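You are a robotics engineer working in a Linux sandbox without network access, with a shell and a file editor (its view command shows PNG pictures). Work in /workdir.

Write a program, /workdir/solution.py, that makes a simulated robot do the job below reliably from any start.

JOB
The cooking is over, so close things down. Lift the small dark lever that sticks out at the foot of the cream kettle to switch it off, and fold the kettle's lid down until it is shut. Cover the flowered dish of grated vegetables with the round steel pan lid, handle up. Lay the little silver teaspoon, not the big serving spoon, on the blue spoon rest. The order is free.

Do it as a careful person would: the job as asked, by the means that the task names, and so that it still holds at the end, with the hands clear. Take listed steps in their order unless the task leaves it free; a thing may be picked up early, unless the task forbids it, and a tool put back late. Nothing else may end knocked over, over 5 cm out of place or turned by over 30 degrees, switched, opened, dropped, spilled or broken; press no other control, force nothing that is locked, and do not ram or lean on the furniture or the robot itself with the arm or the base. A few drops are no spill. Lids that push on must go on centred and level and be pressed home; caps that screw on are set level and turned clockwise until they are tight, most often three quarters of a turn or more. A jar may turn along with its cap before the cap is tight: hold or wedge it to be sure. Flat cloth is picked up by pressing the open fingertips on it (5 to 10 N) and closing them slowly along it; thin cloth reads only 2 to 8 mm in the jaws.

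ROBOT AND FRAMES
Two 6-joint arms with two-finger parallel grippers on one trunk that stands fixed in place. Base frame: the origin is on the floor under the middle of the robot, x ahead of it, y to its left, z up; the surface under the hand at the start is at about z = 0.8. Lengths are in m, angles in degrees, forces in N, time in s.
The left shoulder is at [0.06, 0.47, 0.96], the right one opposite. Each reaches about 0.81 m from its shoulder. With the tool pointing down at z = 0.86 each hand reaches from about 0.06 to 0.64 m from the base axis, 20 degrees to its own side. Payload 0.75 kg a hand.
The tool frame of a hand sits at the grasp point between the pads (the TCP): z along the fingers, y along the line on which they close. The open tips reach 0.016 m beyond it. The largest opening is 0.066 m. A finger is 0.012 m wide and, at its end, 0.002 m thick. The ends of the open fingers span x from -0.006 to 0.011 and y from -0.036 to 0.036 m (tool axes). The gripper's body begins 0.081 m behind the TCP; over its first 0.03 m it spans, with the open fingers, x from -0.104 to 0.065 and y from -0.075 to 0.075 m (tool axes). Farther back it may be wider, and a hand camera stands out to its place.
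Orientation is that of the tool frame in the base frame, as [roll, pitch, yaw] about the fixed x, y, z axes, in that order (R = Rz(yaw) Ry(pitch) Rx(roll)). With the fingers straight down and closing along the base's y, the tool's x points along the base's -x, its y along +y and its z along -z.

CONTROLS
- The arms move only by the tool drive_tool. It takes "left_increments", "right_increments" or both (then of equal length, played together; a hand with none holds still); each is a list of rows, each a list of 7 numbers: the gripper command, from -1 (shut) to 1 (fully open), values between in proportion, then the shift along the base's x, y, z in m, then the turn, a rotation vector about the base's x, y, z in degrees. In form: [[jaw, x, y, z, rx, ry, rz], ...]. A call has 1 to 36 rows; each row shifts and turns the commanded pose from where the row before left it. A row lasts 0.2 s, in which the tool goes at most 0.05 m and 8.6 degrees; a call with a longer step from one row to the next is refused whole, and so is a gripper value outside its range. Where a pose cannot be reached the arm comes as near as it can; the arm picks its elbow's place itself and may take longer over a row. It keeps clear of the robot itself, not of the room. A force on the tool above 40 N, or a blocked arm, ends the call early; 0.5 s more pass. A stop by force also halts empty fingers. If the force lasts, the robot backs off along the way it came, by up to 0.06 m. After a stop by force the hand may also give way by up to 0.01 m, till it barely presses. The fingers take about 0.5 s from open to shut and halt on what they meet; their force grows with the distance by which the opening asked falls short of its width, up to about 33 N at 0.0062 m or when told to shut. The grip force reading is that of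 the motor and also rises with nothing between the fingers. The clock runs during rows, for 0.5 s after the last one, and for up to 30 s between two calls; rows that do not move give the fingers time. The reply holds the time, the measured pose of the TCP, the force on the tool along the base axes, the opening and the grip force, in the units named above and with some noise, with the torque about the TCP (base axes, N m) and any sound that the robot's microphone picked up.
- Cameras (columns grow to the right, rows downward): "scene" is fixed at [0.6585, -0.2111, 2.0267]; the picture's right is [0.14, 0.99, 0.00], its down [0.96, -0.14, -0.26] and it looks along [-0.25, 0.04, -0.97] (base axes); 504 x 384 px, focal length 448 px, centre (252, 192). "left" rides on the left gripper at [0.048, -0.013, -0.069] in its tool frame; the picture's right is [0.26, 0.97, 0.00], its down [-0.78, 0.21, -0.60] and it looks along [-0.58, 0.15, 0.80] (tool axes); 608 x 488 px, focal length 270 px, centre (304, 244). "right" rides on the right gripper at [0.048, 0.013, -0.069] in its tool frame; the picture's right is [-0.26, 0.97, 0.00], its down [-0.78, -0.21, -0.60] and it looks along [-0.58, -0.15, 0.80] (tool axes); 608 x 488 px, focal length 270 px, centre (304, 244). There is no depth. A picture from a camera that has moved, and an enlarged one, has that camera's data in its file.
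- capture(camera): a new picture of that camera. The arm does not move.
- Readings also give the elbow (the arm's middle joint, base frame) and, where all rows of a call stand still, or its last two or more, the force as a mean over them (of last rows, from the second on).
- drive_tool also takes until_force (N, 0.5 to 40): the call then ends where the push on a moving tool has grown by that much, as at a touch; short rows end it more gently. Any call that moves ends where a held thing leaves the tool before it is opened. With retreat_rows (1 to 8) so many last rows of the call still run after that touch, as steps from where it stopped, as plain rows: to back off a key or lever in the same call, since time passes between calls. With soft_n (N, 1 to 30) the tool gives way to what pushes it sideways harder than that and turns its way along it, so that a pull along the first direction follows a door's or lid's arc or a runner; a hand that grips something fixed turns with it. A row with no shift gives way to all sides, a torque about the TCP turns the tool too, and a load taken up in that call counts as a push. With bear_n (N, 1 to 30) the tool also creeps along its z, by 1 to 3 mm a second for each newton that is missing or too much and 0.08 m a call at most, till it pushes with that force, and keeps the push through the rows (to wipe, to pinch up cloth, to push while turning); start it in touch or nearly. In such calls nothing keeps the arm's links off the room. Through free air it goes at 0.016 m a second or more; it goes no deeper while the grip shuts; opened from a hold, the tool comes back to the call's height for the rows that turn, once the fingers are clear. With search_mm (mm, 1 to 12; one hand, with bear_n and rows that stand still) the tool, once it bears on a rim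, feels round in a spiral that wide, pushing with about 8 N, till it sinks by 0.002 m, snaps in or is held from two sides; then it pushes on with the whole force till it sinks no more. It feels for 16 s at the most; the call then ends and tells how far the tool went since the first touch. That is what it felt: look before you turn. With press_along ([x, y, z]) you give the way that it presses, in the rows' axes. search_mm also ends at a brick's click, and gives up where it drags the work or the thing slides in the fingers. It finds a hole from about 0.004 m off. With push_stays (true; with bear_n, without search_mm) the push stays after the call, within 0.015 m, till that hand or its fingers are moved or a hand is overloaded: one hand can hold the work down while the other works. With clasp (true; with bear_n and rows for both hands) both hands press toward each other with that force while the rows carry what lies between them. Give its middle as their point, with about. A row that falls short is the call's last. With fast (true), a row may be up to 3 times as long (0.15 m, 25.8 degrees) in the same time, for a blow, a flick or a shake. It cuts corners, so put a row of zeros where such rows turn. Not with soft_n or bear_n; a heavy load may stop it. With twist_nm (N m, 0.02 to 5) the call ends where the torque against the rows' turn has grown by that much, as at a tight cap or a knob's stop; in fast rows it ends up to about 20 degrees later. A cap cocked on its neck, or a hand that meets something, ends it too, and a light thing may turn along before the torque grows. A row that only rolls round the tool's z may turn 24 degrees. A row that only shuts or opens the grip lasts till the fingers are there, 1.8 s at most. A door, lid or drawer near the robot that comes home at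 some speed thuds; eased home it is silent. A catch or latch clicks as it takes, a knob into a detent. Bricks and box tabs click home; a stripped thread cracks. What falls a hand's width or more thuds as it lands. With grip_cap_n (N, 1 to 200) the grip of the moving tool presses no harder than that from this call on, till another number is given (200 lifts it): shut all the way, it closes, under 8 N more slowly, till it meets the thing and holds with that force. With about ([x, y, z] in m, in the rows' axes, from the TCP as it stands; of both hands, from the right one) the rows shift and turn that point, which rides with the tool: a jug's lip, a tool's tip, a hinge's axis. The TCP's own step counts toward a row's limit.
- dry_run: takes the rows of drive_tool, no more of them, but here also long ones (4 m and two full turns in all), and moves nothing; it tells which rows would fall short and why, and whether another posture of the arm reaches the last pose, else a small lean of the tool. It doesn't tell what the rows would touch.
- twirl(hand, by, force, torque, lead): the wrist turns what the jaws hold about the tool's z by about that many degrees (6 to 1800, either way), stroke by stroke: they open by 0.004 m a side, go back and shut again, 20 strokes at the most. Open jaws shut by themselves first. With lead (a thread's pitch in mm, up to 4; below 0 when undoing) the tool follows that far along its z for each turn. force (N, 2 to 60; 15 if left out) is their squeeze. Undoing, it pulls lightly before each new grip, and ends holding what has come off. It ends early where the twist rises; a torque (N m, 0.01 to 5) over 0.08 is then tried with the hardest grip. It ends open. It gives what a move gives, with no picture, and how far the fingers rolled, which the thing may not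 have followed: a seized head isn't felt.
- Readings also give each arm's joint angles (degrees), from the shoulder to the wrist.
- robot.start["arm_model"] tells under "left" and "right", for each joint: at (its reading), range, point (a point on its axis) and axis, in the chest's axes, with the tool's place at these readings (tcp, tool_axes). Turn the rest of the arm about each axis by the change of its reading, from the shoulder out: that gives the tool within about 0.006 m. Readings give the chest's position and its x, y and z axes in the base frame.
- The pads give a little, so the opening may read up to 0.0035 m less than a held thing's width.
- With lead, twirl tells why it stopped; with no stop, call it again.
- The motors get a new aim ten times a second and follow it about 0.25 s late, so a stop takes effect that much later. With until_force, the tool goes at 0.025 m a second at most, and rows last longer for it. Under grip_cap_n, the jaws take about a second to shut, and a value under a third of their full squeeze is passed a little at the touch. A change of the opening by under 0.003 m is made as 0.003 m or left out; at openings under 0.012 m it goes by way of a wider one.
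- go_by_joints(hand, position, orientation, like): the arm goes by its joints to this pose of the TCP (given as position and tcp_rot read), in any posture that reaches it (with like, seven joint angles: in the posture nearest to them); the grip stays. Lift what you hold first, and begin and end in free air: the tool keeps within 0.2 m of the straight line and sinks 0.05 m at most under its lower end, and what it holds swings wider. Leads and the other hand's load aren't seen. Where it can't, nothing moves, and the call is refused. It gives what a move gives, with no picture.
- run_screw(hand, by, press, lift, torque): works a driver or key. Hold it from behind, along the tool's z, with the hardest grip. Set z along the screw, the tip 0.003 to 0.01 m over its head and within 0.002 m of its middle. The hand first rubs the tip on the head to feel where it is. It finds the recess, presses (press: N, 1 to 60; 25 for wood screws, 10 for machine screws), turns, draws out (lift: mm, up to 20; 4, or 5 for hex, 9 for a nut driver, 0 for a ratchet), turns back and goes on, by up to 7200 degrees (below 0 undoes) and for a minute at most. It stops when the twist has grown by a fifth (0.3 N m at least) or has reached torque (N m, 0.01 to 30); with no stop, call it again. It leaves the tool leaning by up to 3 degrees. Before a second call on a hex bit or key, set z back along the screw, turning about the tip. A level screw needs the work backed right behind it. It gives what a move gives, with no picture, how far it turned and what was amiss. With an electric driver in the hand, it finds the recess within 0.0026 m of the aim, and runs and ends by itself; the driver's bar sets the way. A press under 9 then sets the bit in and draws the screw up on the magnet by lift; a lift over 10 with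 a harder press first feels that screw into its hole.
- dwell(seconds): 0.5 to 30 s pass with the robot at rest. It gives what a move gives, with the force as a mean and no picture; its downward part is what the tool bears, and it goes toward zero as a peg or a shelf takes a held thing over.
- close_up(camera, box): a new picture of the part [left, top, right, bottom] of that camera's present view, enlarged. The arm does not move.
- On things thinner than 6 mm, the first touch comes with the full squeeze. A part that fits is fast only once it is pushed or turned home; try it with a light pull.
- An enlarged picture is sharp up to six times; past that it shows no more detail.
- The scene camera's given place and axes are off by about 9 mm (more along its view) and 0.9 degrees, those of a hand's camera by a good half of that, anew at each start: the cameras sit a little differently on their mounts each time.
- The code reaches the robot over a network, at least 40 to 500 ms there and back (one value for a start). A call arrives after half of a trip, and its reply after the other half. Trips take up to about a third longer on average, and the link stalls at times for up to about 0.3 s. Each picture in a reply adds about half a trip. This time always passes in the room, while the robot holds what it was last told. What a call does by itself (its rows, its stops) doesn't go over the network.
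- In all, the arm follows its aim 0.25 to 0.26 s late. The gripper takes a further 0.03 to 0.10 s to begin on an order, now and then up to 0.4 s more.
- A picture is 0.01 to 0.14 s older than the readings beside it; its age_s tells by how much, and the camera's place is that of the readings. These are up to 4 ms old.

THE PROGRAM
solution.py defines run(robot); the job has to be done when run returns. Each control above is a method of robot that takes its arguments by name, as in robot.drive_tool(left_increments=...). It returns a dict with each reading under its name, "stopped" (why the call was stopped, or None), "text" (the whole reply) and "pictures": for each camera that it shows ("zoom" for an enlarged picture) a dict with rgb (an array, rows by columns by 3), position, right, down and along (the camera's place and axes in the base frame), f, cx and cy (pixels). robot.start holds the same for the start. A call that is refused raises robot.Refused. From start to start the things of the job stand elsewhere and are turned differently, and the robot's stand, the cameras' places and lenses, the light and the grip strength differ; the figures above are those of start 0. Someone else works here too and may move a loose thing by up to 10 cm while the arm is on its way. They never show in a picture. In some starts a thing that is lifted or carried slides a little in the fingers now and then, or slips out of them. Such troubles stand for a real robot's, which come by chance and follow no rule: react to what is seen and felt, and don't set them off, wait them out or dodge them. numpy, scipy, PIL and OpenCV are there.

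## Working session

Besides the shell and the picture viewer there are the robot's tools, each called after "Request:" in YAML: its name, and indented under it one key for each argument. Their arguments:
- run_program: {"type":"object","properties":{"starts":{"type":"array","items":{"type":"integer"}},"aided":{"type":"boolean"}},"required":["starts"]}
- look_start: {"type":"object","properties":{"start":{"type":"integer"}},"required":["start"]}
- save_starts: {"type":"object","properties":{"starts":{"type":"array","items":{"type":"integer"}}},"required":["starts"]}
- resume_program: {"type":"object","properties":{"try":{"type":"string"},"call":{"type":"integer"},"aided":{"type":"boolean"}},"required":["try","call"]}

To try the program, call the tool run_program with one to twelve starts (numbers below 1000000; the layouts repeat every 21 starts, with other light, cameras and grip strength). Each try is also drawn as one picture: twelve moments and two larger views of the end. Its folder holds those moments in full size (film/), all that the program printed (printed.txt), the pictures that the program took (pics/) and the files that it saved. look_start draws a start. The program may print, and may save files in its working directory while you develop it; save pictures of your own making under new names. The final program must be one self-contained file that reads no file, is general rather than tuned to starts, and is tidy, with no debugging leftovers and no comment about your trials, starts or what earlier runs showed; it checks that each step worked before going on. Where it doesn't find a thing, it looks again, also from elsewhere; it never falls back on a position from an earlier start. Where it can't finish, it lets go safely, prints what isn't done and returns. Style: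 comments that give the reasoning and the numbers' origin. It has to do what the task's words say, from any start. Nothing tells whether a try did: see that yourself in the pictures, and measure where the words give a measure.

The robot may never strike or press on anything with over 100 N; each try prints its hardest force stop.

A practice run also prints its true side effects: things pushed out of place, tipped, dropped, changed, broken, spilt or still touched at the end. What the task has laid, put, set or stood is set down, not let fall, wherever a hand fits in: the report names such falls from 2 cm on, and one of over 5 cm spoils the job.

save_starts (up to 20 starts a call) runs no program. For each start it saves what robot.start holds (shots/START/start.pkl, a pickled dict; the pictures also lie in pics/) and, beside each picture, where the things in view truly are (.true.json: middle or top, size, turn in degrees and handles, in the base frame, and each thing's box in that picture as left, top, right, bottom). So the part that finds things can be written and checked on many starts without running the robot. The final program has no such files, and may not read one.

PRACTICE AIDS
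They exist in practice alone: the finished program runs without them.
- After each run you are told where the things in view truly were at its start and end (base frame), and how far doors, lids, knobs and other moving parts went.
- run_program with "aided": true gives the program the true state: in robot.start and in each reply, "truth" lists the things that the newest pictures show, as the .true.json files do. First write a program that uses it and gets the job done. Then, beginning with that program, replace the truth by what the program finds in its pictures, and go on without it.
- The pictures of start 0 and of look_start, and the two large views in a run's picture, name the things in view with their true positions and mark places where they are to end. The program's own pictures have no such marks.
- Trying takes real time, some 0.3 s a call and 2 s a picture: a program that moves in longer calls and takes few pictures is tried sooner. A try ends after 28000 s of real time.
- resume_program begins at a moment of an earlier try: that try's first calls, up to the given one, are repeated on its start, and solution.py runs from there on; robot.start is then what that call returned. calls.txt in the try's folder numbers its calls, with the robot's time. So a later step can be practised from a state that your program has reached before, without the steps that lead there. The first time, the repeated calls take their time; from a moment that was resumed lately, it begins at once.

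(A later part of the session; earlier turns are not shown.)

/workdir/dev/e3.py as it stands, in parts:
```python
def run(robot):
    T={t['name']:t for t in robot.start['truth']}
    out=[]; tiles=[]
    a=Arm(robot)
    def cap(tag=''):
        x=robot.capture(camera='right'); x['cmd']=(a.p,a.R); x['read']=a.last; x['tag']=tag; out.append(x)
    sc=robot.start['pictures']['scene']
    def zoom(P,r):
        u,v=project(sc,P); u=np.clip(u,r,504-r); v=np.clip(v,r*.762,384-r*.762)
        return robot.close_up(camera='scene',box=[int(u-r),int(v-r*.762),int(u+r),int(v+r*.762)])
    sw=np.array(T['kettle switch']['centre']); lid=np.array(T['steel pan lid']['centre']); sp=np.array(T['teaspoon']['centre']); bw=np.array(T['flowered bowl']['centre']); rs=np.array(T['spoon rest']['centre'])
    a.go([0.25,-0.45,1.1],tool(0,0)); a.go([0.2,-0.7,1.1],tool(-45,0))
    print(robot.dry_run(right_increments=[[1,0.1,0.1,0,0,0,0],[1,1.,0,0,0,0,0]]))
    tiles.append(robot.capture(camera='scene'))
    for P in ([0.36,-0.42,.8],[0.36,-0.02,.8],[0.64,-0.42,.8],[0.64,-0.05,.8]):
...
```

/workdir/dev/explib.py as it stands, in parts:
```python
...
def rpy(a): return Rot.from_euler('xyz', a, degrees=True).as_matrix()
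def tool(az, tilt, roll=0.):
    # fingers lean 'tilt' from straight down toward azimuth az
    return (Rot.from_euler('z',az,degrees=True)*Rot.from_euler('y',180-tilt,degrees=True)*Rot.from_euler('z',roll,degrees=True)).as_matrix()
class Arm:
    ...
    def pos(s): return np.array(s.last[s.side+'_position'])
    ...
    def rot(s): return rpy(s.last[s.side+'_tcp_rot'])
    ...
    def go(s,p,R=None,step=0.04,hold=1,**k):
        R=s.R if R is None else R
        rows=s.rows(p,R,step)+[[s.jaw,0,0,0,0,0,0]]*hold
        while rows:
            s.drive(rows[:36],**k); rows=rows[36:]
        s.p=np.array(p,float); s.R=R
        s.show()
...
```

View /workdir/tmp/m.png

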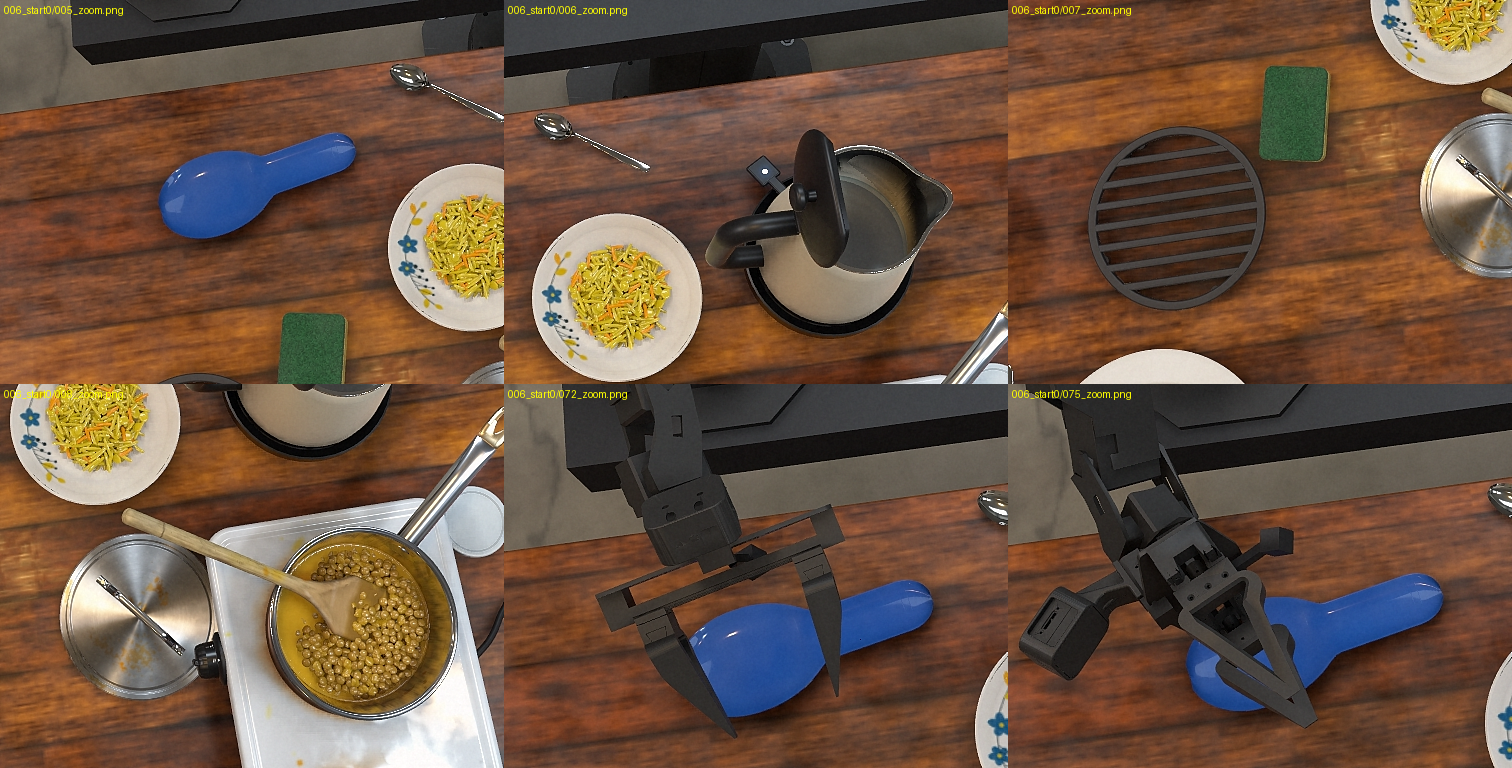

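```bash
cd /workdir; cat > dev/v0.py <<'E'
import numpy as np, cv2
from scipy.spatial.transform import Rotation as Rot
TOP=0.8
class View:
    def __init__(s,pic):
        s.rgb=np.asarray(pic['rgb']); s.f=float(pic['f']); s.c=np.array([pic['cx'],pic['cy']],float)-0.5
        s.pos=np.array(pic['position'],float)
        s.rot=Rot.from_matrix(np.column_stack([pic['right'],pic['down'],pic['along']])).as_matrix()
    def project(s,P):
        d=(np.asarray(P,float)-s.pos)@s.rot
        z=np.maximum(d[...,2:],1e-3)
        return s.c+s.f*d[...,:2]/z
    def ray(s,uv):
        d=(np.asarray(uv,float)-s.c)/s.f
        return np.concatenate([d,np.ones(d.shape[:-1]+(1,))],-1)@s.rot.T
    def on_level(s,uv,z):
        d=s.ray(uv); return s.pos+d*((z-s.pos[2])/d[...,2:])
    def sample(s,img,P):
        uv=s.project(P).astype(np.float32)
        return cv2.remap(img,uv[...,0],uv[...,1],cv2.INTER_LINEAR,borderMode=cv2.BORDER_CONSTANT)
def grid(x0,x1,y0,y1,step,z=TOP):
    X,Y=np.meshgrid(np.arange(x0,x1,step),np.arange(y0,y1,step),indexing='ij')
    return np.stack([X,Y,np.full_like(X,z)],-1)
def wood(rgb):
    f=cv2.GaussianBlur(rgb.astype(np.float32),(0,0),1.0)+2
    r,g,b=f[...,0],f[...,1],f[...,2]
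    return ((r>1.22*g)&(r>1.3*b)&(r>30)).astype(np.float32)
def blur(a,s): return cv2.GaussianBlur(a,(0,0),s)
def grain(val,m,s1,s2):
    w1=blur(m,s1); w2=blur(m,s2)
    d=blur(val*m,s1)/np.maximum(w1,1e-3)-blur(val*m,s2)/np.maximum(w2,1e-3)
    n=np.sqrt(blur(d*d*m,2*s2)/np.maximum(blur(m,2*s2),1e-3)+1e-4)
    return d/n*m
E
cat > tmp/a.py <<'E'
import sys,pickle; sys.path.insert(0,'dev')
from v0 import *
st,tiles,out=pickle.load(open('runs/006_start2/out.pkl','rb'))
G=grid(0.15,0.8,-0.7,0.3,0.002)
rows=[]
for pic in [tiles[1]['pictures']['zoom'],out[4]['pictures']['right'],out[12]['pictures']['right']]:
    v=View(pic)
    o=v.sample(v.rgb,G); m=(v.sample(cv2.erode(wood(v.rgb),np.ones((5,5))),G)>0.99).astype(np.float32)
    f=o.astype(np.float32)
    a=grain(np.log(f[...,0]+5),m,1,6); b=grain(np.log(np.maximum(f[...,0]-f[...,2],0)+5),m,1,6)
    g=lambda a: np.repeat(np.clip(128+50*a,0,255).astype(np.uint8)[...,None],3,2)
    rows.append(np.hstack([o,g(a),g(b)]))
cv2.imwrite('tmp/m.png',np.vstack(rows)[...,::-1])
E
python3 tmp/a.py
```

```text
(no output)
```

View /workdir/tmp/m.png

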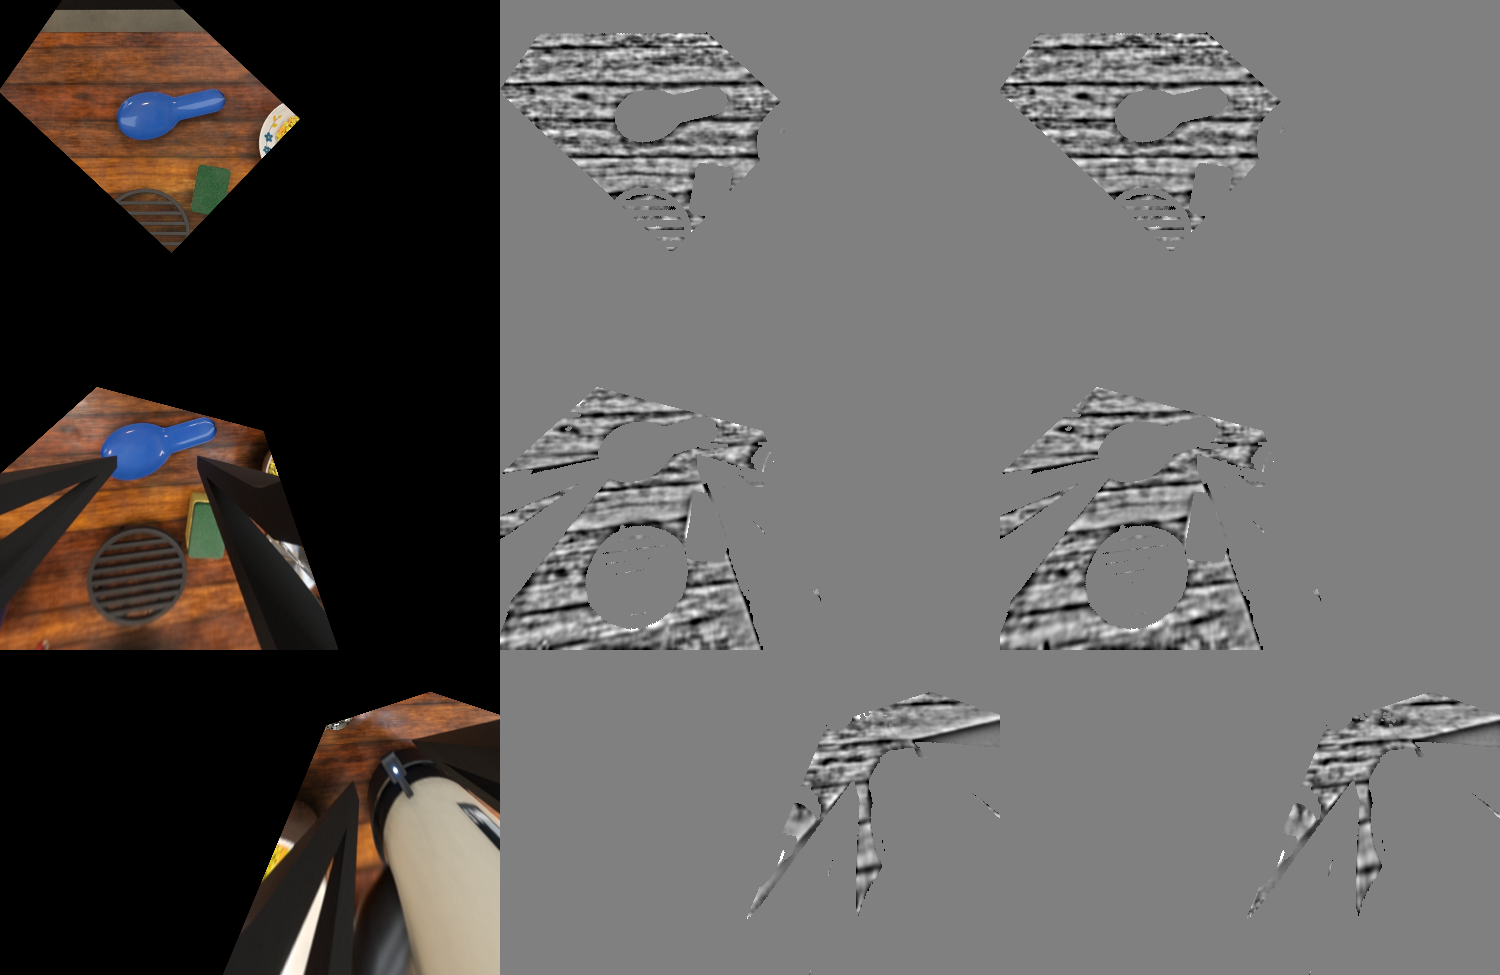

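```bash
cd /workdir; cat >> dev/v0.py <<'E'

import copy, itertools
def tone(v):
    f=v.rgb.astype(np.float32)
    return np.log(np.maximum(f[...,0]-f[...,2],0)+8)
class Map:
    X0,X1,Y0,Y1,STEP=0.1,0.95,-0.85,0.45,0.0015
    def __init__(s,views):
        G=grid(s.X0,s.X1,s.Y0,s.Y1,s.STEP)
        s.fine=np.zeros(G.shape[:2],np.float32); s.coarse=s.fine.copy(); s.mask=s.fine.copy()
        for v in views:
            m=(v.sample(cv2.erode(wood(v.rgb),np.ones((3,3))),G)>0.99).astype(np.float32)
            t=v.sample(tone(v),G)
            seen=cv2.erode(v.sample(np.ones(v.rgb.shape[:2],np.float32),G),np.ones((7,7)))>0.99
            s.fine[seen]=grain(t,m,1,6)[seen]; s.coarse[seen]=grain(t,m,2.2,12)[seen]; s.mask[seen]=m[seen]
    def px(s,P): return np.stack([(P[...,1]-s.Y0)/s.STEP,(P[...,0]-s.X0)/s.STEP],-1)
    def look(s,img,P):
        uv=s.px(P).astype(np.float32).reshape(-1,1,2)
        return cv2.remap(img,uv,None,cv2.INTER_LINEAR).reshape(P.shape[:-1])
    def features(s,v,block,coarse):
        x,y=v.pos[:2]; h=v.pos[2]-TOP; r=min(2.4*h,0.45)
        G=grid(x-r,x+r,y-r,y+r,s.STEP)
        ok=cv2.erode(wood(v.rgb)*(1-block),np.ones((7,7)))
        m=((v.sample(ok,G)>0.99)&(np.hypot(G[...,0]-x,G[...,1]-y)<r)&((G-v.pos)@v.rot[:,2]>0.02)).astype(np.float32)
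        t=v.sample(tone(v),G)
        return G,(grain(t,m,2.2,12) if coarse else grain(t,m,1,6)),m
    def polish(s,v,G,F,m,ref,iters=12,prior=None):
        k=3 if m.sum()>12000 else 2
        sel=m[::k,::k]>0
        P=G[::k,::k][sel]; a=F[::k,::k][sel]
        if len(a)<100: return v,0,None
        d=(P-v.pos)@v.rot
        v=copy.copy(v)
        gy=cv2.Sobel(ref,cv2.CV_32F,1,0,scale=1/8/s.STEP); gx=cv2.Sobel(ref,cv2.CV_32F,0,1,scale=1/8/s.STEP)
        for _ in range(iters):
            r=d@v.rot.T; t=(TOP-v.pos[2])/np.minimum(r[:,2],-1e-3); r=r*t[:,None]; Q=v.pos+r
            b=s.look(ref,Q); w=(s.look(s.mask,Q)>0.99)*1.
            g=np.stack([s.look(gx,Q),s.look(gy,Q)],1)
            g=np.column_stack([g,-(g*r[:,:2]).sum(1)/r[:,2]])
            J=np.column_stack([g,np.cross(r,g)])
            e=a-b
            ww=w/(1+(e/0.7)**2)
            H=J.T@(J*ww[:,None]); 
            dx=np.linalg.solve(H+np.diag([1e4]*3+[1e2]*3),J.T@(ww*e))*1.3
            v.pos=v.pos+dx[:3]; v.rot=Rot.from_rotvec(dx[3:]).as_matrix()@v.rot
        ncc=(w*a*b).sum()/np.sqrt((w*a*a).sum()*(w*b*b).sum()+1e-9)
        return v,ncc*min(1,w.mean()/0.7),H*k*k/40
    def search(s,v,G,F,m,tilt,shift):
        k=3; st=k*s.STEP
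        ij=np.argwhere(m>0); lo=ij.min(0); hi=ij.max(0)
        C=np.array([G[lo[0],lo[1]],G[lo[0],hi[1]],G[hi[0],hi[1]],G[hi[0],lo[1]]])
        mid=G[m>0].mean(0)
        x0,y0=C[0,:2]; nx,ny=(hi-lo)//k+1; n=int(shift/st)
        R=grid(x0-n*st,x0+(nx+n)*st,y0-n*st,y0+(ny+n)*st,st)
        ref=cv2.remap(s.coarse,s.px(R).astype(np.float32),None,cv2.INTER_LINEAR)
        src=np.float32([[lo[1],lo[0]],[hi[1],lo[0]],[hi[1],hi[0]],[lo[1],hi[0]]])
        res=[]
        A=np.arange(-tilt,tilt+.1,2.)
        for w in itertools.product(A,A,A):
            if np.linalg.norm(w)>tilt*1.15: continue
            T=Rot.from_rotvec(w,degrees=True).as_matrix()
            r=(np.vstack([C,mid])-v.pos)@T.T; Q=v.pos+r*((TOP-v.pos[2])/r[:,2:])
            off=mid-Q[4]; Q=Q[:4]+off
            Hm=cv2.getPerspectiveTransform(src,np.float32(np.stack([(Q[:,1]-y0)/st,(Q[:,0]-x0)/st],1)))
            t=cv2.warpPerspective(F,Hm,(int(ny),int(nx)))
            c=cv2.matchTemplate(ref,t,cv2.TM_CCORR)/((t*t).sum()+1)**.5
            _,best,_,(j,i)=cv2.minMaxLoc(c)
            res.append((best,T,off+[(i-n)*st,(j-n)*st,0]))
        res.sort(key=lambda r:-r[0])
        out=[]
        for b,T,off in res[:6]:
            u=copy.copy(v); u.pos=v.pos+off; u.rot=T@v.rot; out.append(u)
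        return out
    def register(s,v,block,tilt=8,shift=0.07):
        G,F,m=s.features(v,block,True)
        if m.sum()<1000: return v,0,None
        c=[]
        for u in s.search(v,G,F,m,tilt,shift):
            # the same rays, laid down from the candidate's pose
            r=(G-v.pos)@v.rot@u.rot.T
            c.append(s.polish(u,u.pos+r,F,m,s.coarse,10))
        u=max(c,key=lambda c:c[1])[0]
        u,_,_=s.polish(u,*s.features(u,block,True),s.coarse,8)
        return s.polish(u,*s.features(u,block,False),s.fine,12)
E
cat > tmp/a.py <<'E'
import sys,pickle,time; sys.path.insert(0,'dev')
from v0 import *
from explib import rpy
np.set_printoptions(precision=1,suppress=True,linewidth=200)
for S in (0,2,3):
    st,tiles,out=pickle.load(open(f'runs/006_start{S}/out.pkl','rb'))
    M=Map([View(list(t['pictures'].values())[0]) for t in tiles[:5]])
    ims=np.array([o['pictures']['right']['rgb'] for o in out[4:]])
    block=cv2.dilate((np.percentile(ims.max(3),85,axis=0)<70).astype(np.float32),np.ones((5,5)))
    res=[]
    for i,o in enumerate(out):
        if i in(1,2,3): continue
        v=View(o['pictures']['right']); t=time.time()
        u,ncc,H=M.register(v,block)
        rd=o['read']; p=np.array(rd['right_position'])
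        dR=u.rot@v.rot.T; tp=u.pos+dR@(p-v.pos)
        sd=np.sqrt(np.diag(np.linalg.inv(H)))*[1e3,1e3,1e3,57,57,57] if H is not None else 0
        print(i,'%.2f %.1fs'%(ncc,time.time()-t),'dtcp',(tp-p)*1e3,'drot',Rot.from_matrix(dR).as_rotvec(degrees=True),'sd',np.round(sd,2).tolist(),np.array(rd['right_joint angles']))
        res.append((i,u.pos,u.rot,ncc,H))
    pickle.dump(res,open(f'tmp/reg{S}.pkl','wb'))
E
python3 tmp/a.py
```

```text
0 0.92 1.3s dtcp [2.9 3.4 2.7] drot [ 1.1 -0.7  1.6] sd [0.42, 0.91, 0.54, 0.15, 0.09, 0.08] [-22.6   3.4   0.  108.9  -0.3  88.   -2.4]
4 0.89 1.4s dtcp [2.5 7.8 4.6] drot [ 0.9 -0.4  2. ] sd [0.34, 0.75, 0.58, 0.1, 0.09, 0.08] [  9.2  -6.8   0.  122.5   1.   65.5   8.7]
5 0.87 0.8s dtcp [2.5 7.9 4.1] drot [ 0.9 -0.3  2.1] sd [0.56, 1.2, 0.88, 0.19, 0.2, 0.21] [  9.2  -0.3   0.  129.9   1.   49.9   8.7]
6 0.91 0.8s dtcp [-0.1  9.3  4. ] drot [-0.1  0.3  2. ] sd [0.73, 0.93, 0.64, 0.15, 0.17, 0.13] [  9.2  -0.3   0.  129.    1.3  53.  -61.2]
7 0.96 0.7s dtcp [2.4 5.6 3.9] drot [ 0.6 -1.6  2.1] sd [0.68, 0.73, 0.5, 0.12, 0.16, 0.09] [ 10.2  -0.3   0.  129.1  -0.4  51.7  80.2]
8 0.88 1.0s dtcp [ 0.5 12.7  4.6] drot [ 1.3 -0.2  2. ] sd [0.35, 0.96, 0.69, 0.15, 0.09, 0.1] [ 50.2   2.    0.  113.5   0.1  64.3  50.5]
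9 0.80 0.7s dtcp [ 0.2 12.7  3.6] drot [ 1.4 -0.4  2.1] sd [0.55, 1.27, 1.05, 0.24, 0.25, 0.23] [ 50.1  10.7   0.  119.1   0.1  49.6  50.1]
10 0.83 1.1s dtcp [-2.6 13.   4.3] drot [0.1 0.5 1.9] sd [0.68, 0.86, 1.08, 0.17, 0.18, 0.09] [ 50.2   3.    0.  116.7   0.9  62.8 -39.8]
11 0.79 1.1s dtcp [-3.5 14.8  6.6] drot [0.6 0.  2.3] sd [0.83, 1.19, 1.29, 0.2, 0.25, 0.18] [ 65.6  10.2   0.  105.3 -12.7  48.3  37.6]
12 0.69 0.7s dtcp [-4.9 14.7  6.1] drot [0.4 0.1 2.7] sd [1.08, 1.74, 1.93, 0.44, 0.48, 0.35] [ 67.3  14.9   0.  113.5 -42.   26.8  66.1]
13 0.68 0.5s dtcp [-4.7 14.3  5.1] drot [ 0.5 -0.1  2.9] sd [1.11, 2.34, 2.17, 0.68, 0.72, 0.64] [ 67.1  22.7   0.  109.4 -48.   26.8  76. ]
14 0.76 0.5s dtcp [-5.1 14.8  5.7] drot [0.4 0.1 2.6] sd [1.0, 1.84, 1.8, 0.43, 0.48, 0.39] [ 69.8  15.5   0.  113.7 -44.1  31.1  73.7]
15 0.81 0.9s dtcp [-3.4 11.9  9.3] drot [-0.1 -0.5  2.2] sd [1.16, 1.45, 1.96, 0.22, 0.24, 0.15] [ 53.6 -19.9   0.  126.1  -2.7  35.    4.9]
16 0.91 1.2s dtcp [ 1.5 11.2  6. ] drot [ 0.4 -0.1  2. ] sd [0.46, 1.31, 0.9, 0.19, 0.12, 0.1] [ 24.4   1.1   0.  101.1   1.2  67.9  -1. ]
17 0.90 1.2s dtcp [ 1.4 11.5  6.1] drot [-0.1 -0.3  2.1] sd [0.52, 1.19, 1.01, 0.13, 0.14, 0.15] [ 20.   17.5   0.   94.4   5.8  44.3 -11.5]
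18 0.92 0.7s dtcp [ 0.6 11.6  6. ] drot [-0.4 -0.6  2.2] sd [0.77, 1.76, 1.75, 0.22, 0.29, 0.32] [ 21.6  29.2   0.   88.6  13.5  26.3 -18.6]
19 0.24 0.5s dtcp [ 5.6 38.4 26.6] drot [-0.   4.6 -8.6] sd [1.43, 3.29, 1.24, 0.35, 0.27, 0.56] [ 22.2  37.3   0.   84.2  28.   17.  -33.8]
20 0.88 0.7s dtcp [-0.  10.8  6.1] drot [-0.6 -0.7  2.2] sd [1.08, 2.35, 2.09, 0.24, 0.29, 0.39] [ 18.9  17.    0.  107.7  21.   18.5 -27.2]
21 0.87 0.6s dtcp [-0.4 11.6  4.8] drot [-0.  -0.9  2.5] sd [1.44, 6.45, 3.1, 0.66, 0.49, 0.85] [ 32.8   8.7   0.  117.7  -9.4  15.9  12.5]
22 0.00 0.5s dtcp [ -2.1 -21.3 -15.1] drot [ 1.9 -5.6 12.2] sd 0 [ 35.4  13.2   0.  118.1 -25.8  10.1  31.1]
0 0.57 1.5s dtcp [-4.7  0.7 -5.8] drot [ 3.  -2.9 -1.8] sd [1.99, 2.29, 0.79, 0.51, 0.46, 0.13] [-23.    4.    0.  108.5   0.   87.8  -2.8]
4 0.80 1.2s dtcp [-8.6  6.9  0.9] drot [ 4.3 -0.4 -2.1] sd [0.5, 1.32, 0.78, 0.23, 0.14, 0.12] [ 18.    1.8   0.  112.2   1.   66.2  17.5]
5 0.87 0.9s dtcp [-7.9  5.6  0.8] drot [ 3.9 -0.5 -2.7] sd [0.76, 1.49, 1.16, 0.23, 0.31, 0.25] [ 17.9   8.4   0.  118.    0.9  53.   17.5]
6 0.86 0.9s dtcp [-16.9  12.2   1. ] drot [ 3.6 -0.8 -2.8] sd [0.74, 0.94, 0.56, 0.17, 0.16, 0.15] [ 18.    8.5   0.  117.    1.1  56.  -52.4]
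7 0.96 0.9s dtcp [-11.1  -3.8  -0.3] drot [ 4.2 -0.6 -2.8] sd [0.86, 0.8, 0.53, 0.14, 0.21, 0.1] [ 18.6   8.5   0.  117.7  -0.6  54.1  88.8]
8 0.89 1.2s dtcp [-15.8   7.8   2.2] drot [ 3.9  2.6 -1.5] sd [0.42, 0.94, 0.71, 0.14, 0.11, 0.11] [60.2 25.9  0.  78.9  0.  74.6 60.5]
9 0.87 0.7s dtcp [-15.2   8.    1.9] drot [ 3.8  2.2 -2.1] sd [0.59, 1.29, 0.97, 0.3, 0.27, 0.24] [60.2 31.2  0.  85.2  0.  62.8 60.4]
10 0.88 0.9s dtcp [-27.9  13.7   3.3] drot [ 3.5  2.2 -1.8] sd [0.91, 0.93, 1.28, 0.21, 0.28, 0.11] [ 60.2  26.9   0.   83.    1.2  73.  -29.8]
11 0.85 1.1s dtcp [-19.8   9.5   5.5] drot [ 3.1  3.1 -1.3] sd [0.7, 1.36, 1.45, 0.25, 0.26, 0.2] [ 70.5  27.    0.   79.2 -12.8  58.1  40.5]
12 0.85 0.7s dtcp [-18.4   5.4   5.8] drot [ 2.9  3.  -1.4] sd [0.87, 1.85, 1.84, 0.44, 0.34, 0.39] [ 72.1  29.6   0.   89.6 -34.6  36.5  60.9]
13 0.80 0.4s dtcp [-17.8   5.3   5.3] drot [ 2.6  3.3 -1.7] sd [1.21, 2.57, 2.22, 0.72, 0.72, 0.7] [ 71.5  36.9   0.   83.6 -36.6  37.7  65.8]
14 0.83 0.4s dtcp [-18.5   4.7   5.3] drot [ 2.8  3.5 -1.5] sd [0.94, 2.11, 1.66, 0.5, 0.36, 0.45] [ 74.   30.6   0.   89.5 -36.4  40.7  67.3]
15 0.87 0.9s dtcp [-19.   8.  13.] drot [ 3.   2.9 -1.4] sd [1.19, 1.68, 2.28, 0.27, 0.28, 0.17] [ 64.2  -2.7   0.  109.7 -14.   36.   22.2]
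16 0.92 1.1s dtcp [-12.2   9.5   4. ] drot [ 4.4  0.1 -1.3] sd [0.52, 1.4, 1.0, 0.19, 0.13, 0.11] [ 24.7   1.2   0.  100.3   1.3  68.6  -1.1]
17 0.88 1.2s dtcp [-11.9   5.3   7.3] drot [ 4.1  0.5 -1.7] sd [0.56, 1.35, 1.05, 0.17, 0.12, 0.16] [30.9 25.7  0.  81.1 -0.5 49.1  2.9]
18 0.88 0.6s dtcp [-11.5  -0.2  10.1] drot [ 4.   0.2 -1.9] sd [0.81, 2.32, 1.97, 0.26, 0.33, 0.42] [32.1 37.5  0.  73.8 -0.6 31.6  2. ]
19 0.92 0.5s dtcp [-11.8  -2.9  12.8] drot [ 3.9  0.4 -2.1] sd [2.36, 5.62, 5.08, 0.71, 1.02, 1.42] [32.2 45.4  0.  68.5  1.6 22.4 -1.3]
20 0.92 0.7s dtcp [-10.3   0.2  11.2] drot [ 3.6  0.3 -2.5] sd [0.78, 1.81, 1.59, 0.22, 0.23, 0.32] [31.4 23.6  0.  97.2 -2.6 21.1  4.8]
21 0.92 0.7s dtcp [-13.    3.2   8.2] drot [ 3.7  1.3 -2.1] sd [1.28, 5.73, 3.47, 0.62, 0.63, 0.76] [ 44.7  18.6   0.  103.2 -25.4  23.   36.5]
22 0.00 0.6s dtcp [-16.3  55.7 -16.8] drot [ -6.9  -2.4 -10. ] sd 0 [ 46.5  22.9   0.  102.7 -34.8  19.7  47.5]
0 0.95 1.0s dtcp [-1.7  7.6 -3.3] drot [-3.  -0.2 -1.8] sd [0.49, 1.03, 0.76, 0.16, 0.13, 0.09] [-22.7   3.9   0.  108.7  -0.2  87.8  -2.5]
4 0.90 1.0s dtcp [ 0.2  9.8 -2.9] drot [-1.6 -1.5 -2.2] sd [0.41, 0.8, 0.7, 0.11, 0.1, 0.09] [  6.9   4.8   0.  108.6   0.9  67.    6.7]
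5 0.87 0.6s dtcp [-0.1 10.3 -2.6] drot [-1.3 -1.4 -1.8] sd [0.79, 1.53, 1.02, 0.28, 0.24, 0.27] [  7.   11.4   0.  114.1   0.9  54.2   6.7]
6 0.90 0.6s dtcp [ 0.4  5.7 -2.9] drot [-1.2 -1.8 -2. ] sd [0.74, 1.03, 0.5, 0.2, 0.18, 0.19] [  6.9  11.4   0.  113.2   0.9  56.8 -62.9]
7 0.96 0.6s dtcp [ 4.3 12.7 -2.8] drot [-1.2 -1.  -1.9] sd [0.89, 0.72, 0.5, 0.14, 0.21, 0.12] [  7.6  11.4   0.  113.9  -0.5  55.3  77.7]
8 0.87 1.1s dtcp [-1.9 14.6 -2.5] drot [-0.4 -1.9 -2.2] sd [0.42, 0.95, 0.75, 0.15, 0.12, 0.1] [ 49.1   9.3   0.  104.    0.   66.6  49.4]
9 0.67 0.6s dtcp [-1.8 14.8 -4. ] drot [-0.5 -1.9 -2. ] sd [0.73, 1.43, 1.19, 0.3, 0.32, 0.27] [ 49.1  16.5   0.  110.2   0.1  52.6  49.3]
10 0.85 1.0s dtcp [ 0.1  8.2 -2.7] drot [-0.1 -2.3 -2. ] sd [1.6, 0.91, 1.43, 0.2, 0.5, 0.12] [ 48.8   9.8   0.  107.8   1.1  64.8 -41.4]
11 0.85 0.9s dtcp [-3.5 15.2 -1.7] drot [ 0.9 -1.3 -1.8] sd [0.7, 1.0, 1.25, 0.18, 0.25, 0.14] [ 59.4  14.4   0.   99.3 -10.3  48.9  29.9]
12 0.80 0.7s dtcp [-6.  17.8 -2.5] drot [ 1.9 -0.3 -0.7] sd [0.99, 1.77, 1.71, 0.42, 0.41, 0.39] [ 60.9  18.3   0.  108.9 -36.5  24.6  55.3]
13 0.78 0.5s dtcp [-6.7 19.2 -2.9] drot [ 1.5 -0.3 -1. ] sd [0.96, 2.07, 1.7, 0.51, 0.57, 0.64] [ 60.8  25.8   0.  104.4 -43.2  24.7  66.1]
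14 0.82 0.6s dtcp [-6.2 18.3 -2.2] drot [ 1.8 -0.2 -0.8] sd [0.92, 1.69, 1.58, 0.36, 0.41, 0.38] [ 63.1  18.3   0.  109.8 -40.6  28.4  64.9]
15 0.86 1.2s dtcp [-1.7 13.6  0.7] drot [ 0.8 -0.3 -2. ] sd [1.14, 1.45, 1.94, 0.22, 0.25, 0.15] [ 45.1 -13.2   0.  120.3   7.   34.3  -9.3]
16 0.93 1.3s dtcp [-0.  10.5 -2.2] drot [-0.5 -1.7 -2.5] sd [0.42, 1.16, 0.76, 0.14, 0.1, 0.09] [ 25.    1.1   0.  101.1   0.9  67.7  -0.6]
17 0.92 1.0s dtcp [ 0.2 11.9 -2.8] drot [-0.1 -1.2 -2.3] sd [0.6, 1.46, 1.26, 0.17, 0.16, 0.2] [ 17.6  26.7   0.   80.    7.   49.9 -14.1]
18 0.93 0.5s dtcp [-0.2 13.6 -2.4] drot [ 0.6 -0.9 -1.9] sd [0.95, 2.17, 2.0, 0.3, 0.34, 0.43] [ 19.5  38.    0.   73.3  13.6  33.2 -19.6]
19 0.90 0.3s dtcp [-0.2 12.8 -3.7] drot [ 0.9 -1.1 -0.6] sd [2.88, 7.02, 5.76, 1.95, 1.72, 1.85] [ 20.1  46.    0.   68.1  22.5  24.5 -29. ]
20 0.96 0.4s dtcp [ 0.3 13.7 -1.8] drot [ 0.5 -0.7 -1.9] sd [1.15, 2.74, 2.59, 0.35, 0.42, 0.57] [ 16.6  24.5   0.   96.2  21.4  22.9 -28.5]
21 0.91 0.5s dtcp [-0.9 18.1 -1.1] drot [ 0.8 -0.8 -1.9] sd [1.81, 8.0, 4.08, 0.8, 0.68, 1.14] [ 28.9  15.3   0.  108.6   0.4  17.8   0.3]
22 0.00 0.0s dtcp [0. 0. 0.] drot [0. 0. 0.] sd 0 [ 31.4  19.2   0.  108.8  -7.6  12.1  10.1]
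```

```bash
cd /workdir; cat > dev/k0.py <<'E'
import numpy as np
from scipy.spatial.transform import Rotation as Rot
class Kin:
    def __init__(s,start,side='right'):
        m=start['arm_model'][side]; use=[i for i,a in enumerate(m['axis']) if np.linalg.norm(a)>.5]; s.use=use
        C=np.array(start['chest position']); A=np.array(start['chest axes']).T
        s.at=np.radians(np.array(m['at'])[use]); s.range=np.radians(np.array(m['range'])[use])
        s.pt=C+np.array(m['point'])[use]@A.T; s.ax=np.array(m['axis'])[use]@A.T; s.ax/=np.linalg.norm(s.ax,axis=1)[:,None]
        s.p=C+A@m['tcp']; s.R=Rot.from_matrix(A@np.array(m['tool_axes']).T).as_matrix()
    def fk(s,q):
        R=np.eye(3); t=np.zeros(3); P=[]; A=[]
        for p,a,d in zip(s.pt,s.ax,q-s.at):
            P.append(R@p+t); A.append(R@a)
            r=Rot.from_rotvec(a*d).as_matrix(); t=t+R@(p-r@p); R=R@r
        p=R@s.p+t; P=np.array(P); A=np.array(A)
        return p,R@s.R,np.vstack([np.cross(A,p-P).T,A.T]),P
    def ik(s,p,R,q):
        q=q.copy()
        for _ in range(50):
            a,B,J,_=s.fk(q); e=np.r_[p-a,Rot.from_matrix(R@B.T).as_rotvec()]
            if np.abs(e).max()<1e-6: break
            d=np.linalg.solve(J.T@J+1e-6*np.eye(6),J.T@e); q+=d*min(1,.3/np.abs(d).max())
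        return q
E
cat > tmp/a.py <<'E'
import sys,pickle,time; sys.path.insert(0,'dev')
from v0 import *
from k0 import *
from explib import rpy
np.set_printoptions(precision=2,suppress=True,linewidth=200)
for S in (0,2):
    st,tiles,out=pickle.load(open(f'runs/006_start{S}/out.pkl','rb'))
    K=Kin(st); prev=None
    for o in out:
        rd=o['read']; q=np.radians(np.array(rd['right_joint angles'])[K.use]); p,R,J,P=K.fk(q)
        v=View(o['pictures']['right']); Rr=rpy(rd['right_tcp_rot'])
        qc=K.ik(*o['cmd'],q)
        tau=J.T@np.r_[rd['right_contact_force'],rd['right_moment']]
        print('fk',(p-rd['right_position'])*1e3,'cmd-read',np.degrees(qc-q),'moved',np.degrees(qc-prev).round(0) if prev is not None else 0,'tau',tau,'cam',1e3*Rr.T@(v.pos-rd['right_position'])); prev=qc
E
python3 tmp/a.py
```

```text
fk [-0.2  -0.25 -0.37] cmd-read [ 0.85  1.21 -0.67 -0.3  -0.8   0.73] moved 0 tau [-0.38  0.28  3.31 -0.42  2.36 -0.05] cam [ 48.15  13.54 -68.31]
fk [ 0.02 -0.36 -0.03] cmd-read [ 0.85  1.21 -0.57 -0.4  -0.7   0.73] moved [-0.  0. -0.  0. -0. -0.] tau [-0.23  0.06  1.93 -0.23  1.61  0.04] cam [ 47.69  13.6  -68.22]
fk [ 0.19 -0.45 -0.06] cmd-read [ 0.85  1.11 -0.47 -0.4  -0.7   0.73] moved [ 0.  0. -0. -0. -0.  0.] tau [0.1  0.14 3.37 0.02 1.67 0.02] cam [ 47.6   13.63 -68.25]
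fk [-0.32 -0.05 -0.26] cmd-read [ 0.85  1.01 -0.47 -0.4  -0.7   0.73] moved [ 0.  0. -0.  0.  0.  0.] tau [0.21 0.45 3.91 0.12 1.81 0.03] cam [ 48.06  13.81 -68.4 ]
fk [-0.24 -0.17 -0.13] cmd-read [ 1.    0.06  0.14 -0.98 -1.35  1.44] moved [ 32. -11.  14.   1. -23.  12.] tau [-0.6  -0.12 -4.05 -0.21 -2.12  0.02] cam [ 47.82  13.72 -68.35]
fk [-0.55 -0.19 -0.14] cmd-read [ 1.    1.48 -0.57 -0.98 -0.36  1.43] moved [ -0.   8.   7.   0. -15.  -0.] tau [ 0.08 -2.05 -2.36  0.14 -0.1   0.07] cam [ 48.05  13.81 -68.51]
fk [ 0.18 -0.11  0.01] cmd-read [ 1.01  0.13 -0.44 -1.34 -1.37  1.38] moved [  0.  -1.  -1.  -0.   2. -70.] tau [0.46 2.12 3.42 0.29 0.69 0.05] cam [ 46.73  13.15 -68.25]
fk [ 0.14  0.04 -0.31] cmd-read [-0.01  0.12 -0.52  0.46 -0.08 -0.1 ] moved [ -0.  -0.   0.   0.  -0. 140.] tau [ 0.05  0.43 -1.47 -0.05 -1.47 -0.06] cam [ 48.85  12.79 -68.09]
fk [-0.21  0.13  0.15] cmd-read [ 0.17  1.17 -1.11 -0.05  0.18 -0.2 ] moved [ 40.   3. -16.  -0.  13. -30.] tau [-0.22  1.14  5.35 -0.2   2.56 -0.02] cam [ 47.98  13.78 -68.66]
fk [ 0.1  -0.2  -0.04] cmd-read [ 0.27  0.92 -0.17 -0.05 -0.11  0.18] moved [  0.   8.   7.   0. -15.  -0.] tau [-0.07 -1.79 -2.02 -0.1  -0.17 -0.  ] cam [ 47.94  13.81 -68.62]
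fk [-0.17  0.23  0.3 ] cmd-read [ 0.41 -1.37 -0.22 -0.93 -0.87  0.37] moved [  0. -10.  -2.  -0.  12. -90.] tau [ 0.04  2.73  2.52 -0.05 -0.18  0.02] cam [ 46.68  12.75 -69.04]
fk [ 0.06  0.03 -0.02] cmd-read [ 0.44  1.07 -1.79 -0.83  0.45  0.85] moved [ 15.  10. -13. -13. -13.  78.] tau [-0.95  1.19  5.18  0.17  3.17  0.04] cam [ 47.47  13.66 -68.2 ]
fk [-0.04 -0.34 -0.59] cmd-read [ 0.53  0.96 -0.19 -1.14  0.21  1.58] moved [  2.   5.  10. -30. -22.  29.] tau [ 0.09 -2.8  -2.48 -0.25 -0.24  0.07] cam [ 48.01  13.52 -68.19]
fk [ 0.23 -0.19 -0.05] cmd-read [ 0.06  0.8  -1.45  0.06  0.97  0.24] moved [-1.  8. -5. -5.  1.  9.] tau [-1.22  0.13  4.28  0.57  1.79  0.07] cam [ 47.91  13.92 -68.28]
fk [-0.26 -0.06  0.29] cmd-read [ 0.44 -1.17 -0.4   0.03  1.04  0.34] moved [ 3. -9.  5.  4.  4. -2.] tau [ 0.78  1.28 -3.71 -0.48 -2.45 -0.02] cam [ 47.57  13.59 -68.56]
fk [ 0.   -0.04 -0.22] cmd-read [ 0.65 -0.12 -0.6  -2.07 -0.26  2.23] moved [-16. -34.  12.  39.   3. -67.] tau [ 0.64  0.56 -2.56  0.09 -1.96 -0.05] cam [ 47.98  13.55 -68.13]
fk [0.01 0.14 0.3 ] cmd-read [ 0.9   0.87 -1.35 -1.25  0.43  1.26] moved [-29.  22. -26.   5.  34.  -7.] tau [0.68 1.54 5.38 0.34 2.6  0.06] cam [ 47.75  13.85 -68.4 ]
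fk [-0.01  0.07 -0.43] cmd-read [ 0.1   1.03 -1.96 -1.03  0.09  0.87] moved [ -5.  17.  -7.   5. -24. -11.] tau [ 0.66  1.19  5.54 -0.06  3.53 -0.02] cam [ 47.8   13.54 -68.03]
fk [-0.4   0.11 -0.25] cmd-read [ 0.56  0.63 -1.45 -2.34 -0.54  2.28] moved [  2.  11.  -5.   6. -19.  -6.] tau [ 0.64  0.23  4.39 -0.15  2.77 -0.06] cam [ 48.12  13.66 -68.44]
fk [ 0.19 -0.38  0.02] cmd-read [ 0.48  0.27 -1.09 -3.62 -0.88  3.61] moved [  1.   8.  -4.  13. -10. -14.] tau [ 1.44 -0.79  3.28 -0.1   2.16 -0.05] cam [ 47.87  13.66 -68.29]
fk [ 0.1  -0.27  0.19] cmd-read [ 0.31 -1.66 -0.04 -2.7  -0.25  2.95] moved [ -3. -22.  25.  -6.   2.   6.] tau [-0.69  1.68 -3.49  0.15 -2.24  0.06] cam [ 48.06  13.83 -68.64]
fk [-0.44 -0.14 -0.27] cmd-read [ 0.69 -1.27 -0.23 -3.71 -0.22  4.31] moved [ 14.  -8.  10. -31.  -3.  41.] tau [-0.6   1.71 -3.16 -0.06 -1.5   0.06] cam [ 48.16  13.54 -68.47]
fk [-0.03 -0.38 -0.55] cmd-read [ 0.78  0.81 -0.68 -4.8   0.23  5.33] moved [  3.   7.  -0. -17.  -5.  20.] tau [ 0.35 -2.27 -1.47  0.02 -0.23  0.04] cam [ 48.18  13.97 -68.11]
fk [ 0.2   0.11 -0.33] cmd-read [ 1.26  0.62 -0.25 -0.6  -0.63  1.14] moved 0 tau [-0.36  0.63  4.03 -0.21  1.72 -0.01] cam [ 48.14  12.01 -67.97]
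fk [-0.06  0.13 -0.43] cmd-read [ 1.26  0.62 -0.25 -0.7  -0.63  1.04] moved [ 0. -0. -0.  0.  0.  0.] tau [-0.11  0.12  1.96 -0.21  1.12  0.04] cam [ 48.16  11.91 -67.95]
fk [ 0.22 -0.21  0.04] cmd-read [ 1.16  0.62 -0.15 -0.7  -0.63  0.94] moved [ 0.  0. -0. -0. -0. -0.] tau [-0.21  0.23  2.77 -0.08  1.3  -0.  ] cam [ 47.97  11.54 -68.25]
fk [0.21 0.16 0.04] cmd-read [ 1.06  0.62 -0.15 -0.7  -0.63  0.94] moved [ 0.  0. -0. -0.  0.  0.] tau [ 0.01 -0.08  1.6  -0.13  1.1   0.06] cam [ 48.01  11.57 -68.22]
fk [-0.08  0.27 -0.22] cmd-read [ 0.9   1.21 -1.05 -0.98 -0.31  1.34] moved [ 41.  -2.   3.   1. -21.  21.] tau [0.04 0.19 2.16 0.13 1.65 0.02] cam [ 48.88  11.95 -68.1 ]
fk [ 0.01 -0.23 -0.22] cmd-read [ 1.    1.48 -0.63 -0.88 -0.21  1.34] moved [ -0.   7.   6.   0. -13.  -0.] tau [-0.71 -1.95 -2.   -0.36 -0.05  0.  ] cam [ 48.86  11.9  -68.16]
fk [-0.22  0.17 -0.02] cmd-read [ 0.91  0.23 -0.33 -1.14 -1.37  1.28] moved [  0.  -1.  -1.  -0.   2. -70.] tau [-0.24  1.14  2.5  -0.07  0.79  0.03] cam [ 48.86  13.37 -68.04]
fk [ 0.39 -0.37  0.02] cmd-read [ 0.3   0.23 -1.03  0.66  0.5   0.02] moved [ -0.  -0.   0.   0.  -0. 140.] tau [-0.46 -0.12 -3.57 -0.16 -1.9   0.01] cam [ 47.35  11.41 -68.3 ]
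fk [-0.09  0.15  0.24] cmd-read [ 0.09  1.57 -2.49  0.04  1.54 -0.27] moved [ 41.  19. -40.  -0.  22. -29.] tau [-0.1   0.91  5.02  0.03  3.21  0.02] cam [ 48.72  12.05 -68.15]
fk [-0.54 -0.4  -0.1 ] cmd-read [ 0.09  1.79 -1.98  0.05  1.01 -0.18] moved [ -0.   6.   7.   0. -12.  -0.] tau [-0.49 -2.2  -1.62 -0.06 -0.01  0.05] cam [ 48.56  11.6  -68.47]
fk [-0.31  0.07 -0.32] cmd-read [ 0.55 -1.54 -1.13 -1.22 -0.19  0.51] moved [  0.  -8.  -1.  -0.   9. -90.] tau [-0.31  2.81  1.53 -0.1  -0.43  0.01] cam [ 48.58  13.55 -68.32]
fk [0.35 0.09 0.51] cmd-read [ 0.37  1.01 -1.7  -0.71  0.71  0.75] moved [ 10.   3.  -4. -13. -14.  71.] tau [-1.02  0.46  4.74  0.2   3.5   0.06] cam [ 49.37  12.8  -68.74]
fk [-0.28  0.21  0.28] cmd-read [ 0.39  0.92 -1.09 -0.49  0.82  0.4 ] moved [  2.   3.  11. -22. -21.  20.] tau [-0.09 -2.92 -2.38 -0.3  -0.3   0.07] cam [ 49.39  12.6  -68.86]
fk [ 0.43 -0.38 -0.  ] cmd-read [ 0.18  1.05 -2.13 -0.49  1.47  0.65] moved [-1.  7. -7. -2.  2.  5.] tau [-1.39  0.59  4.92  0.41  2.82 -0.1 ] cam [ 49.23  12.4  -69.18]
fk [ 0.54 -0.16  0.42] cmd-read [ 0.42 -1.18 -1.23 -0.42  1.29  0.51] moved [ 3. -9.  7.  0.  3.  1.] tau [ 0.85  1.38 -3.88 -0.31 -3.11  0.06] cam [ 49.15  12.79 -69.06]
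fk [-0.16  0.02 -0.12] cmd-read [ 0.29 -1.02 -0.27 -1.74  0.29  1.76] moved [-10. -33.  21.  21.  -6. -44.] tau [ 0.41  1.22 -2.91 -0.13 -2.29 -0.02] cam [ 49.47  13.13 -69.34]
fk [0.15 0.03 0.12] cmd-read [ 0.6   0.78 -0.53 -1.35 -0.3   1.37] moved [-39.   6. -10.  16.  32. -24.] tau [0.41 0.84 3.69 0.18 1.83 0.01] cam [ 49.02  12.25 -68.43]
fk [ 0.19 -0.22 -0.34] cmd-read [ 0.59  0.89 -1.5  -1.45 -0.18  1.49] moved [  6.  25. -20.  -2. -19.   4.] tau [-0.73  1.16  5.13 -0.12  3.48  0.03] cam [ 49.3   12.34 -69.04]
fk [-0.23 -0.26 -0.51] cmd-read [ 0.43  0.86 -1.9  -2.34  0.25  2.45] moved [  1.  12.  -8.  -1. -17.   0.] tau [ 0.04 -0.08  3.39 -0.06  2.44 -0.06] cam [ 49.62  12.54 -69.24]
fk [-0.72  0.06 -0.35] cmd-read [ 0.42  0.89 -2.04 -2.74 -0.1   2.75] moved [  0.   8.  -5.   2. -10.  -3.] tau [ 0.6  -0.26  3.92 -0.02  2.65 -0.06] cam [ 49.7   12.77 -69.78]
fk [-0.22  0.28 -0.26] cmd-read [ 0.45 -1.27 -0.65 -4.17  0.27  4.41] moved [ -1. -24.  30.  -6.  -1.   8.] tau [-0.46  1.83 -3.02  0.02 -2.09  0.09] cam [ 49.43  12.6  -69.12]
fk [-0.5   0.1   0.15] cmd-read [ 0.6  -0.94 -0.91 -2.66  0.94  2.86] moved [ 13.  -5.   6. -21.   3.  30.] tau [-0.3   1.18 -3.7  -0.22 -2.22  0.04] cam [ 49.57  12.71 -69.66]
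fk [ 0.13 -0.52 -0.07] cmd-read [ 0.72  1.07 -1.7  -2.16  0.87  2.57] moved [ 2.  6. -1. -9. -3. 11.] tau [-0.76 -0.77  2.55  0.22  1.66  0.09] cam [ 49.36  12.34 -69.42]
```

```bash
cd /workdir; cat > dev/e4.py <<'E'
def run(robot):
    a=Arm(robot); K=Kin(robot.start); log=[]
    qr=lambda: np.radians(np.array(a.last['right_joint angles'])[K.use])
    for P,R in (([0.35,-0.42,0.92],tool(0,0)),([0.58,-0.27,0.92],tool(30,35)),([0.28,-0.1,0.92],tool(35,30))):
        a.go([0.36,-0.33,1.0],tool(20,15))
        a.go(P,R); q=K.ik(a.p,a.R,qr()); L=[]
        for d in [.4]*8+[-.4]*14+[.4]*12+[0,0,0]:
            q=q+np.radians(d)*np.array([1,1,-1,1,1,1]); p,R,_,_=K.fk(q); a.go(p,R,hold=0); L.append((np.degrees(q),np.degrees(qr()),a.last))
        log.append(L)
    a.go([0.4,-0.35,1.1],tool(20,40))
    a.go([0.5,-0.42,1.1],tool(10,90)); print(a.last['text'])
    pickle.dump(log,open('out.pkl','wb'))
E
cat dev/explib.py dev/k0.py dev/e4.py > solution.py
```

```text
(no output)
```

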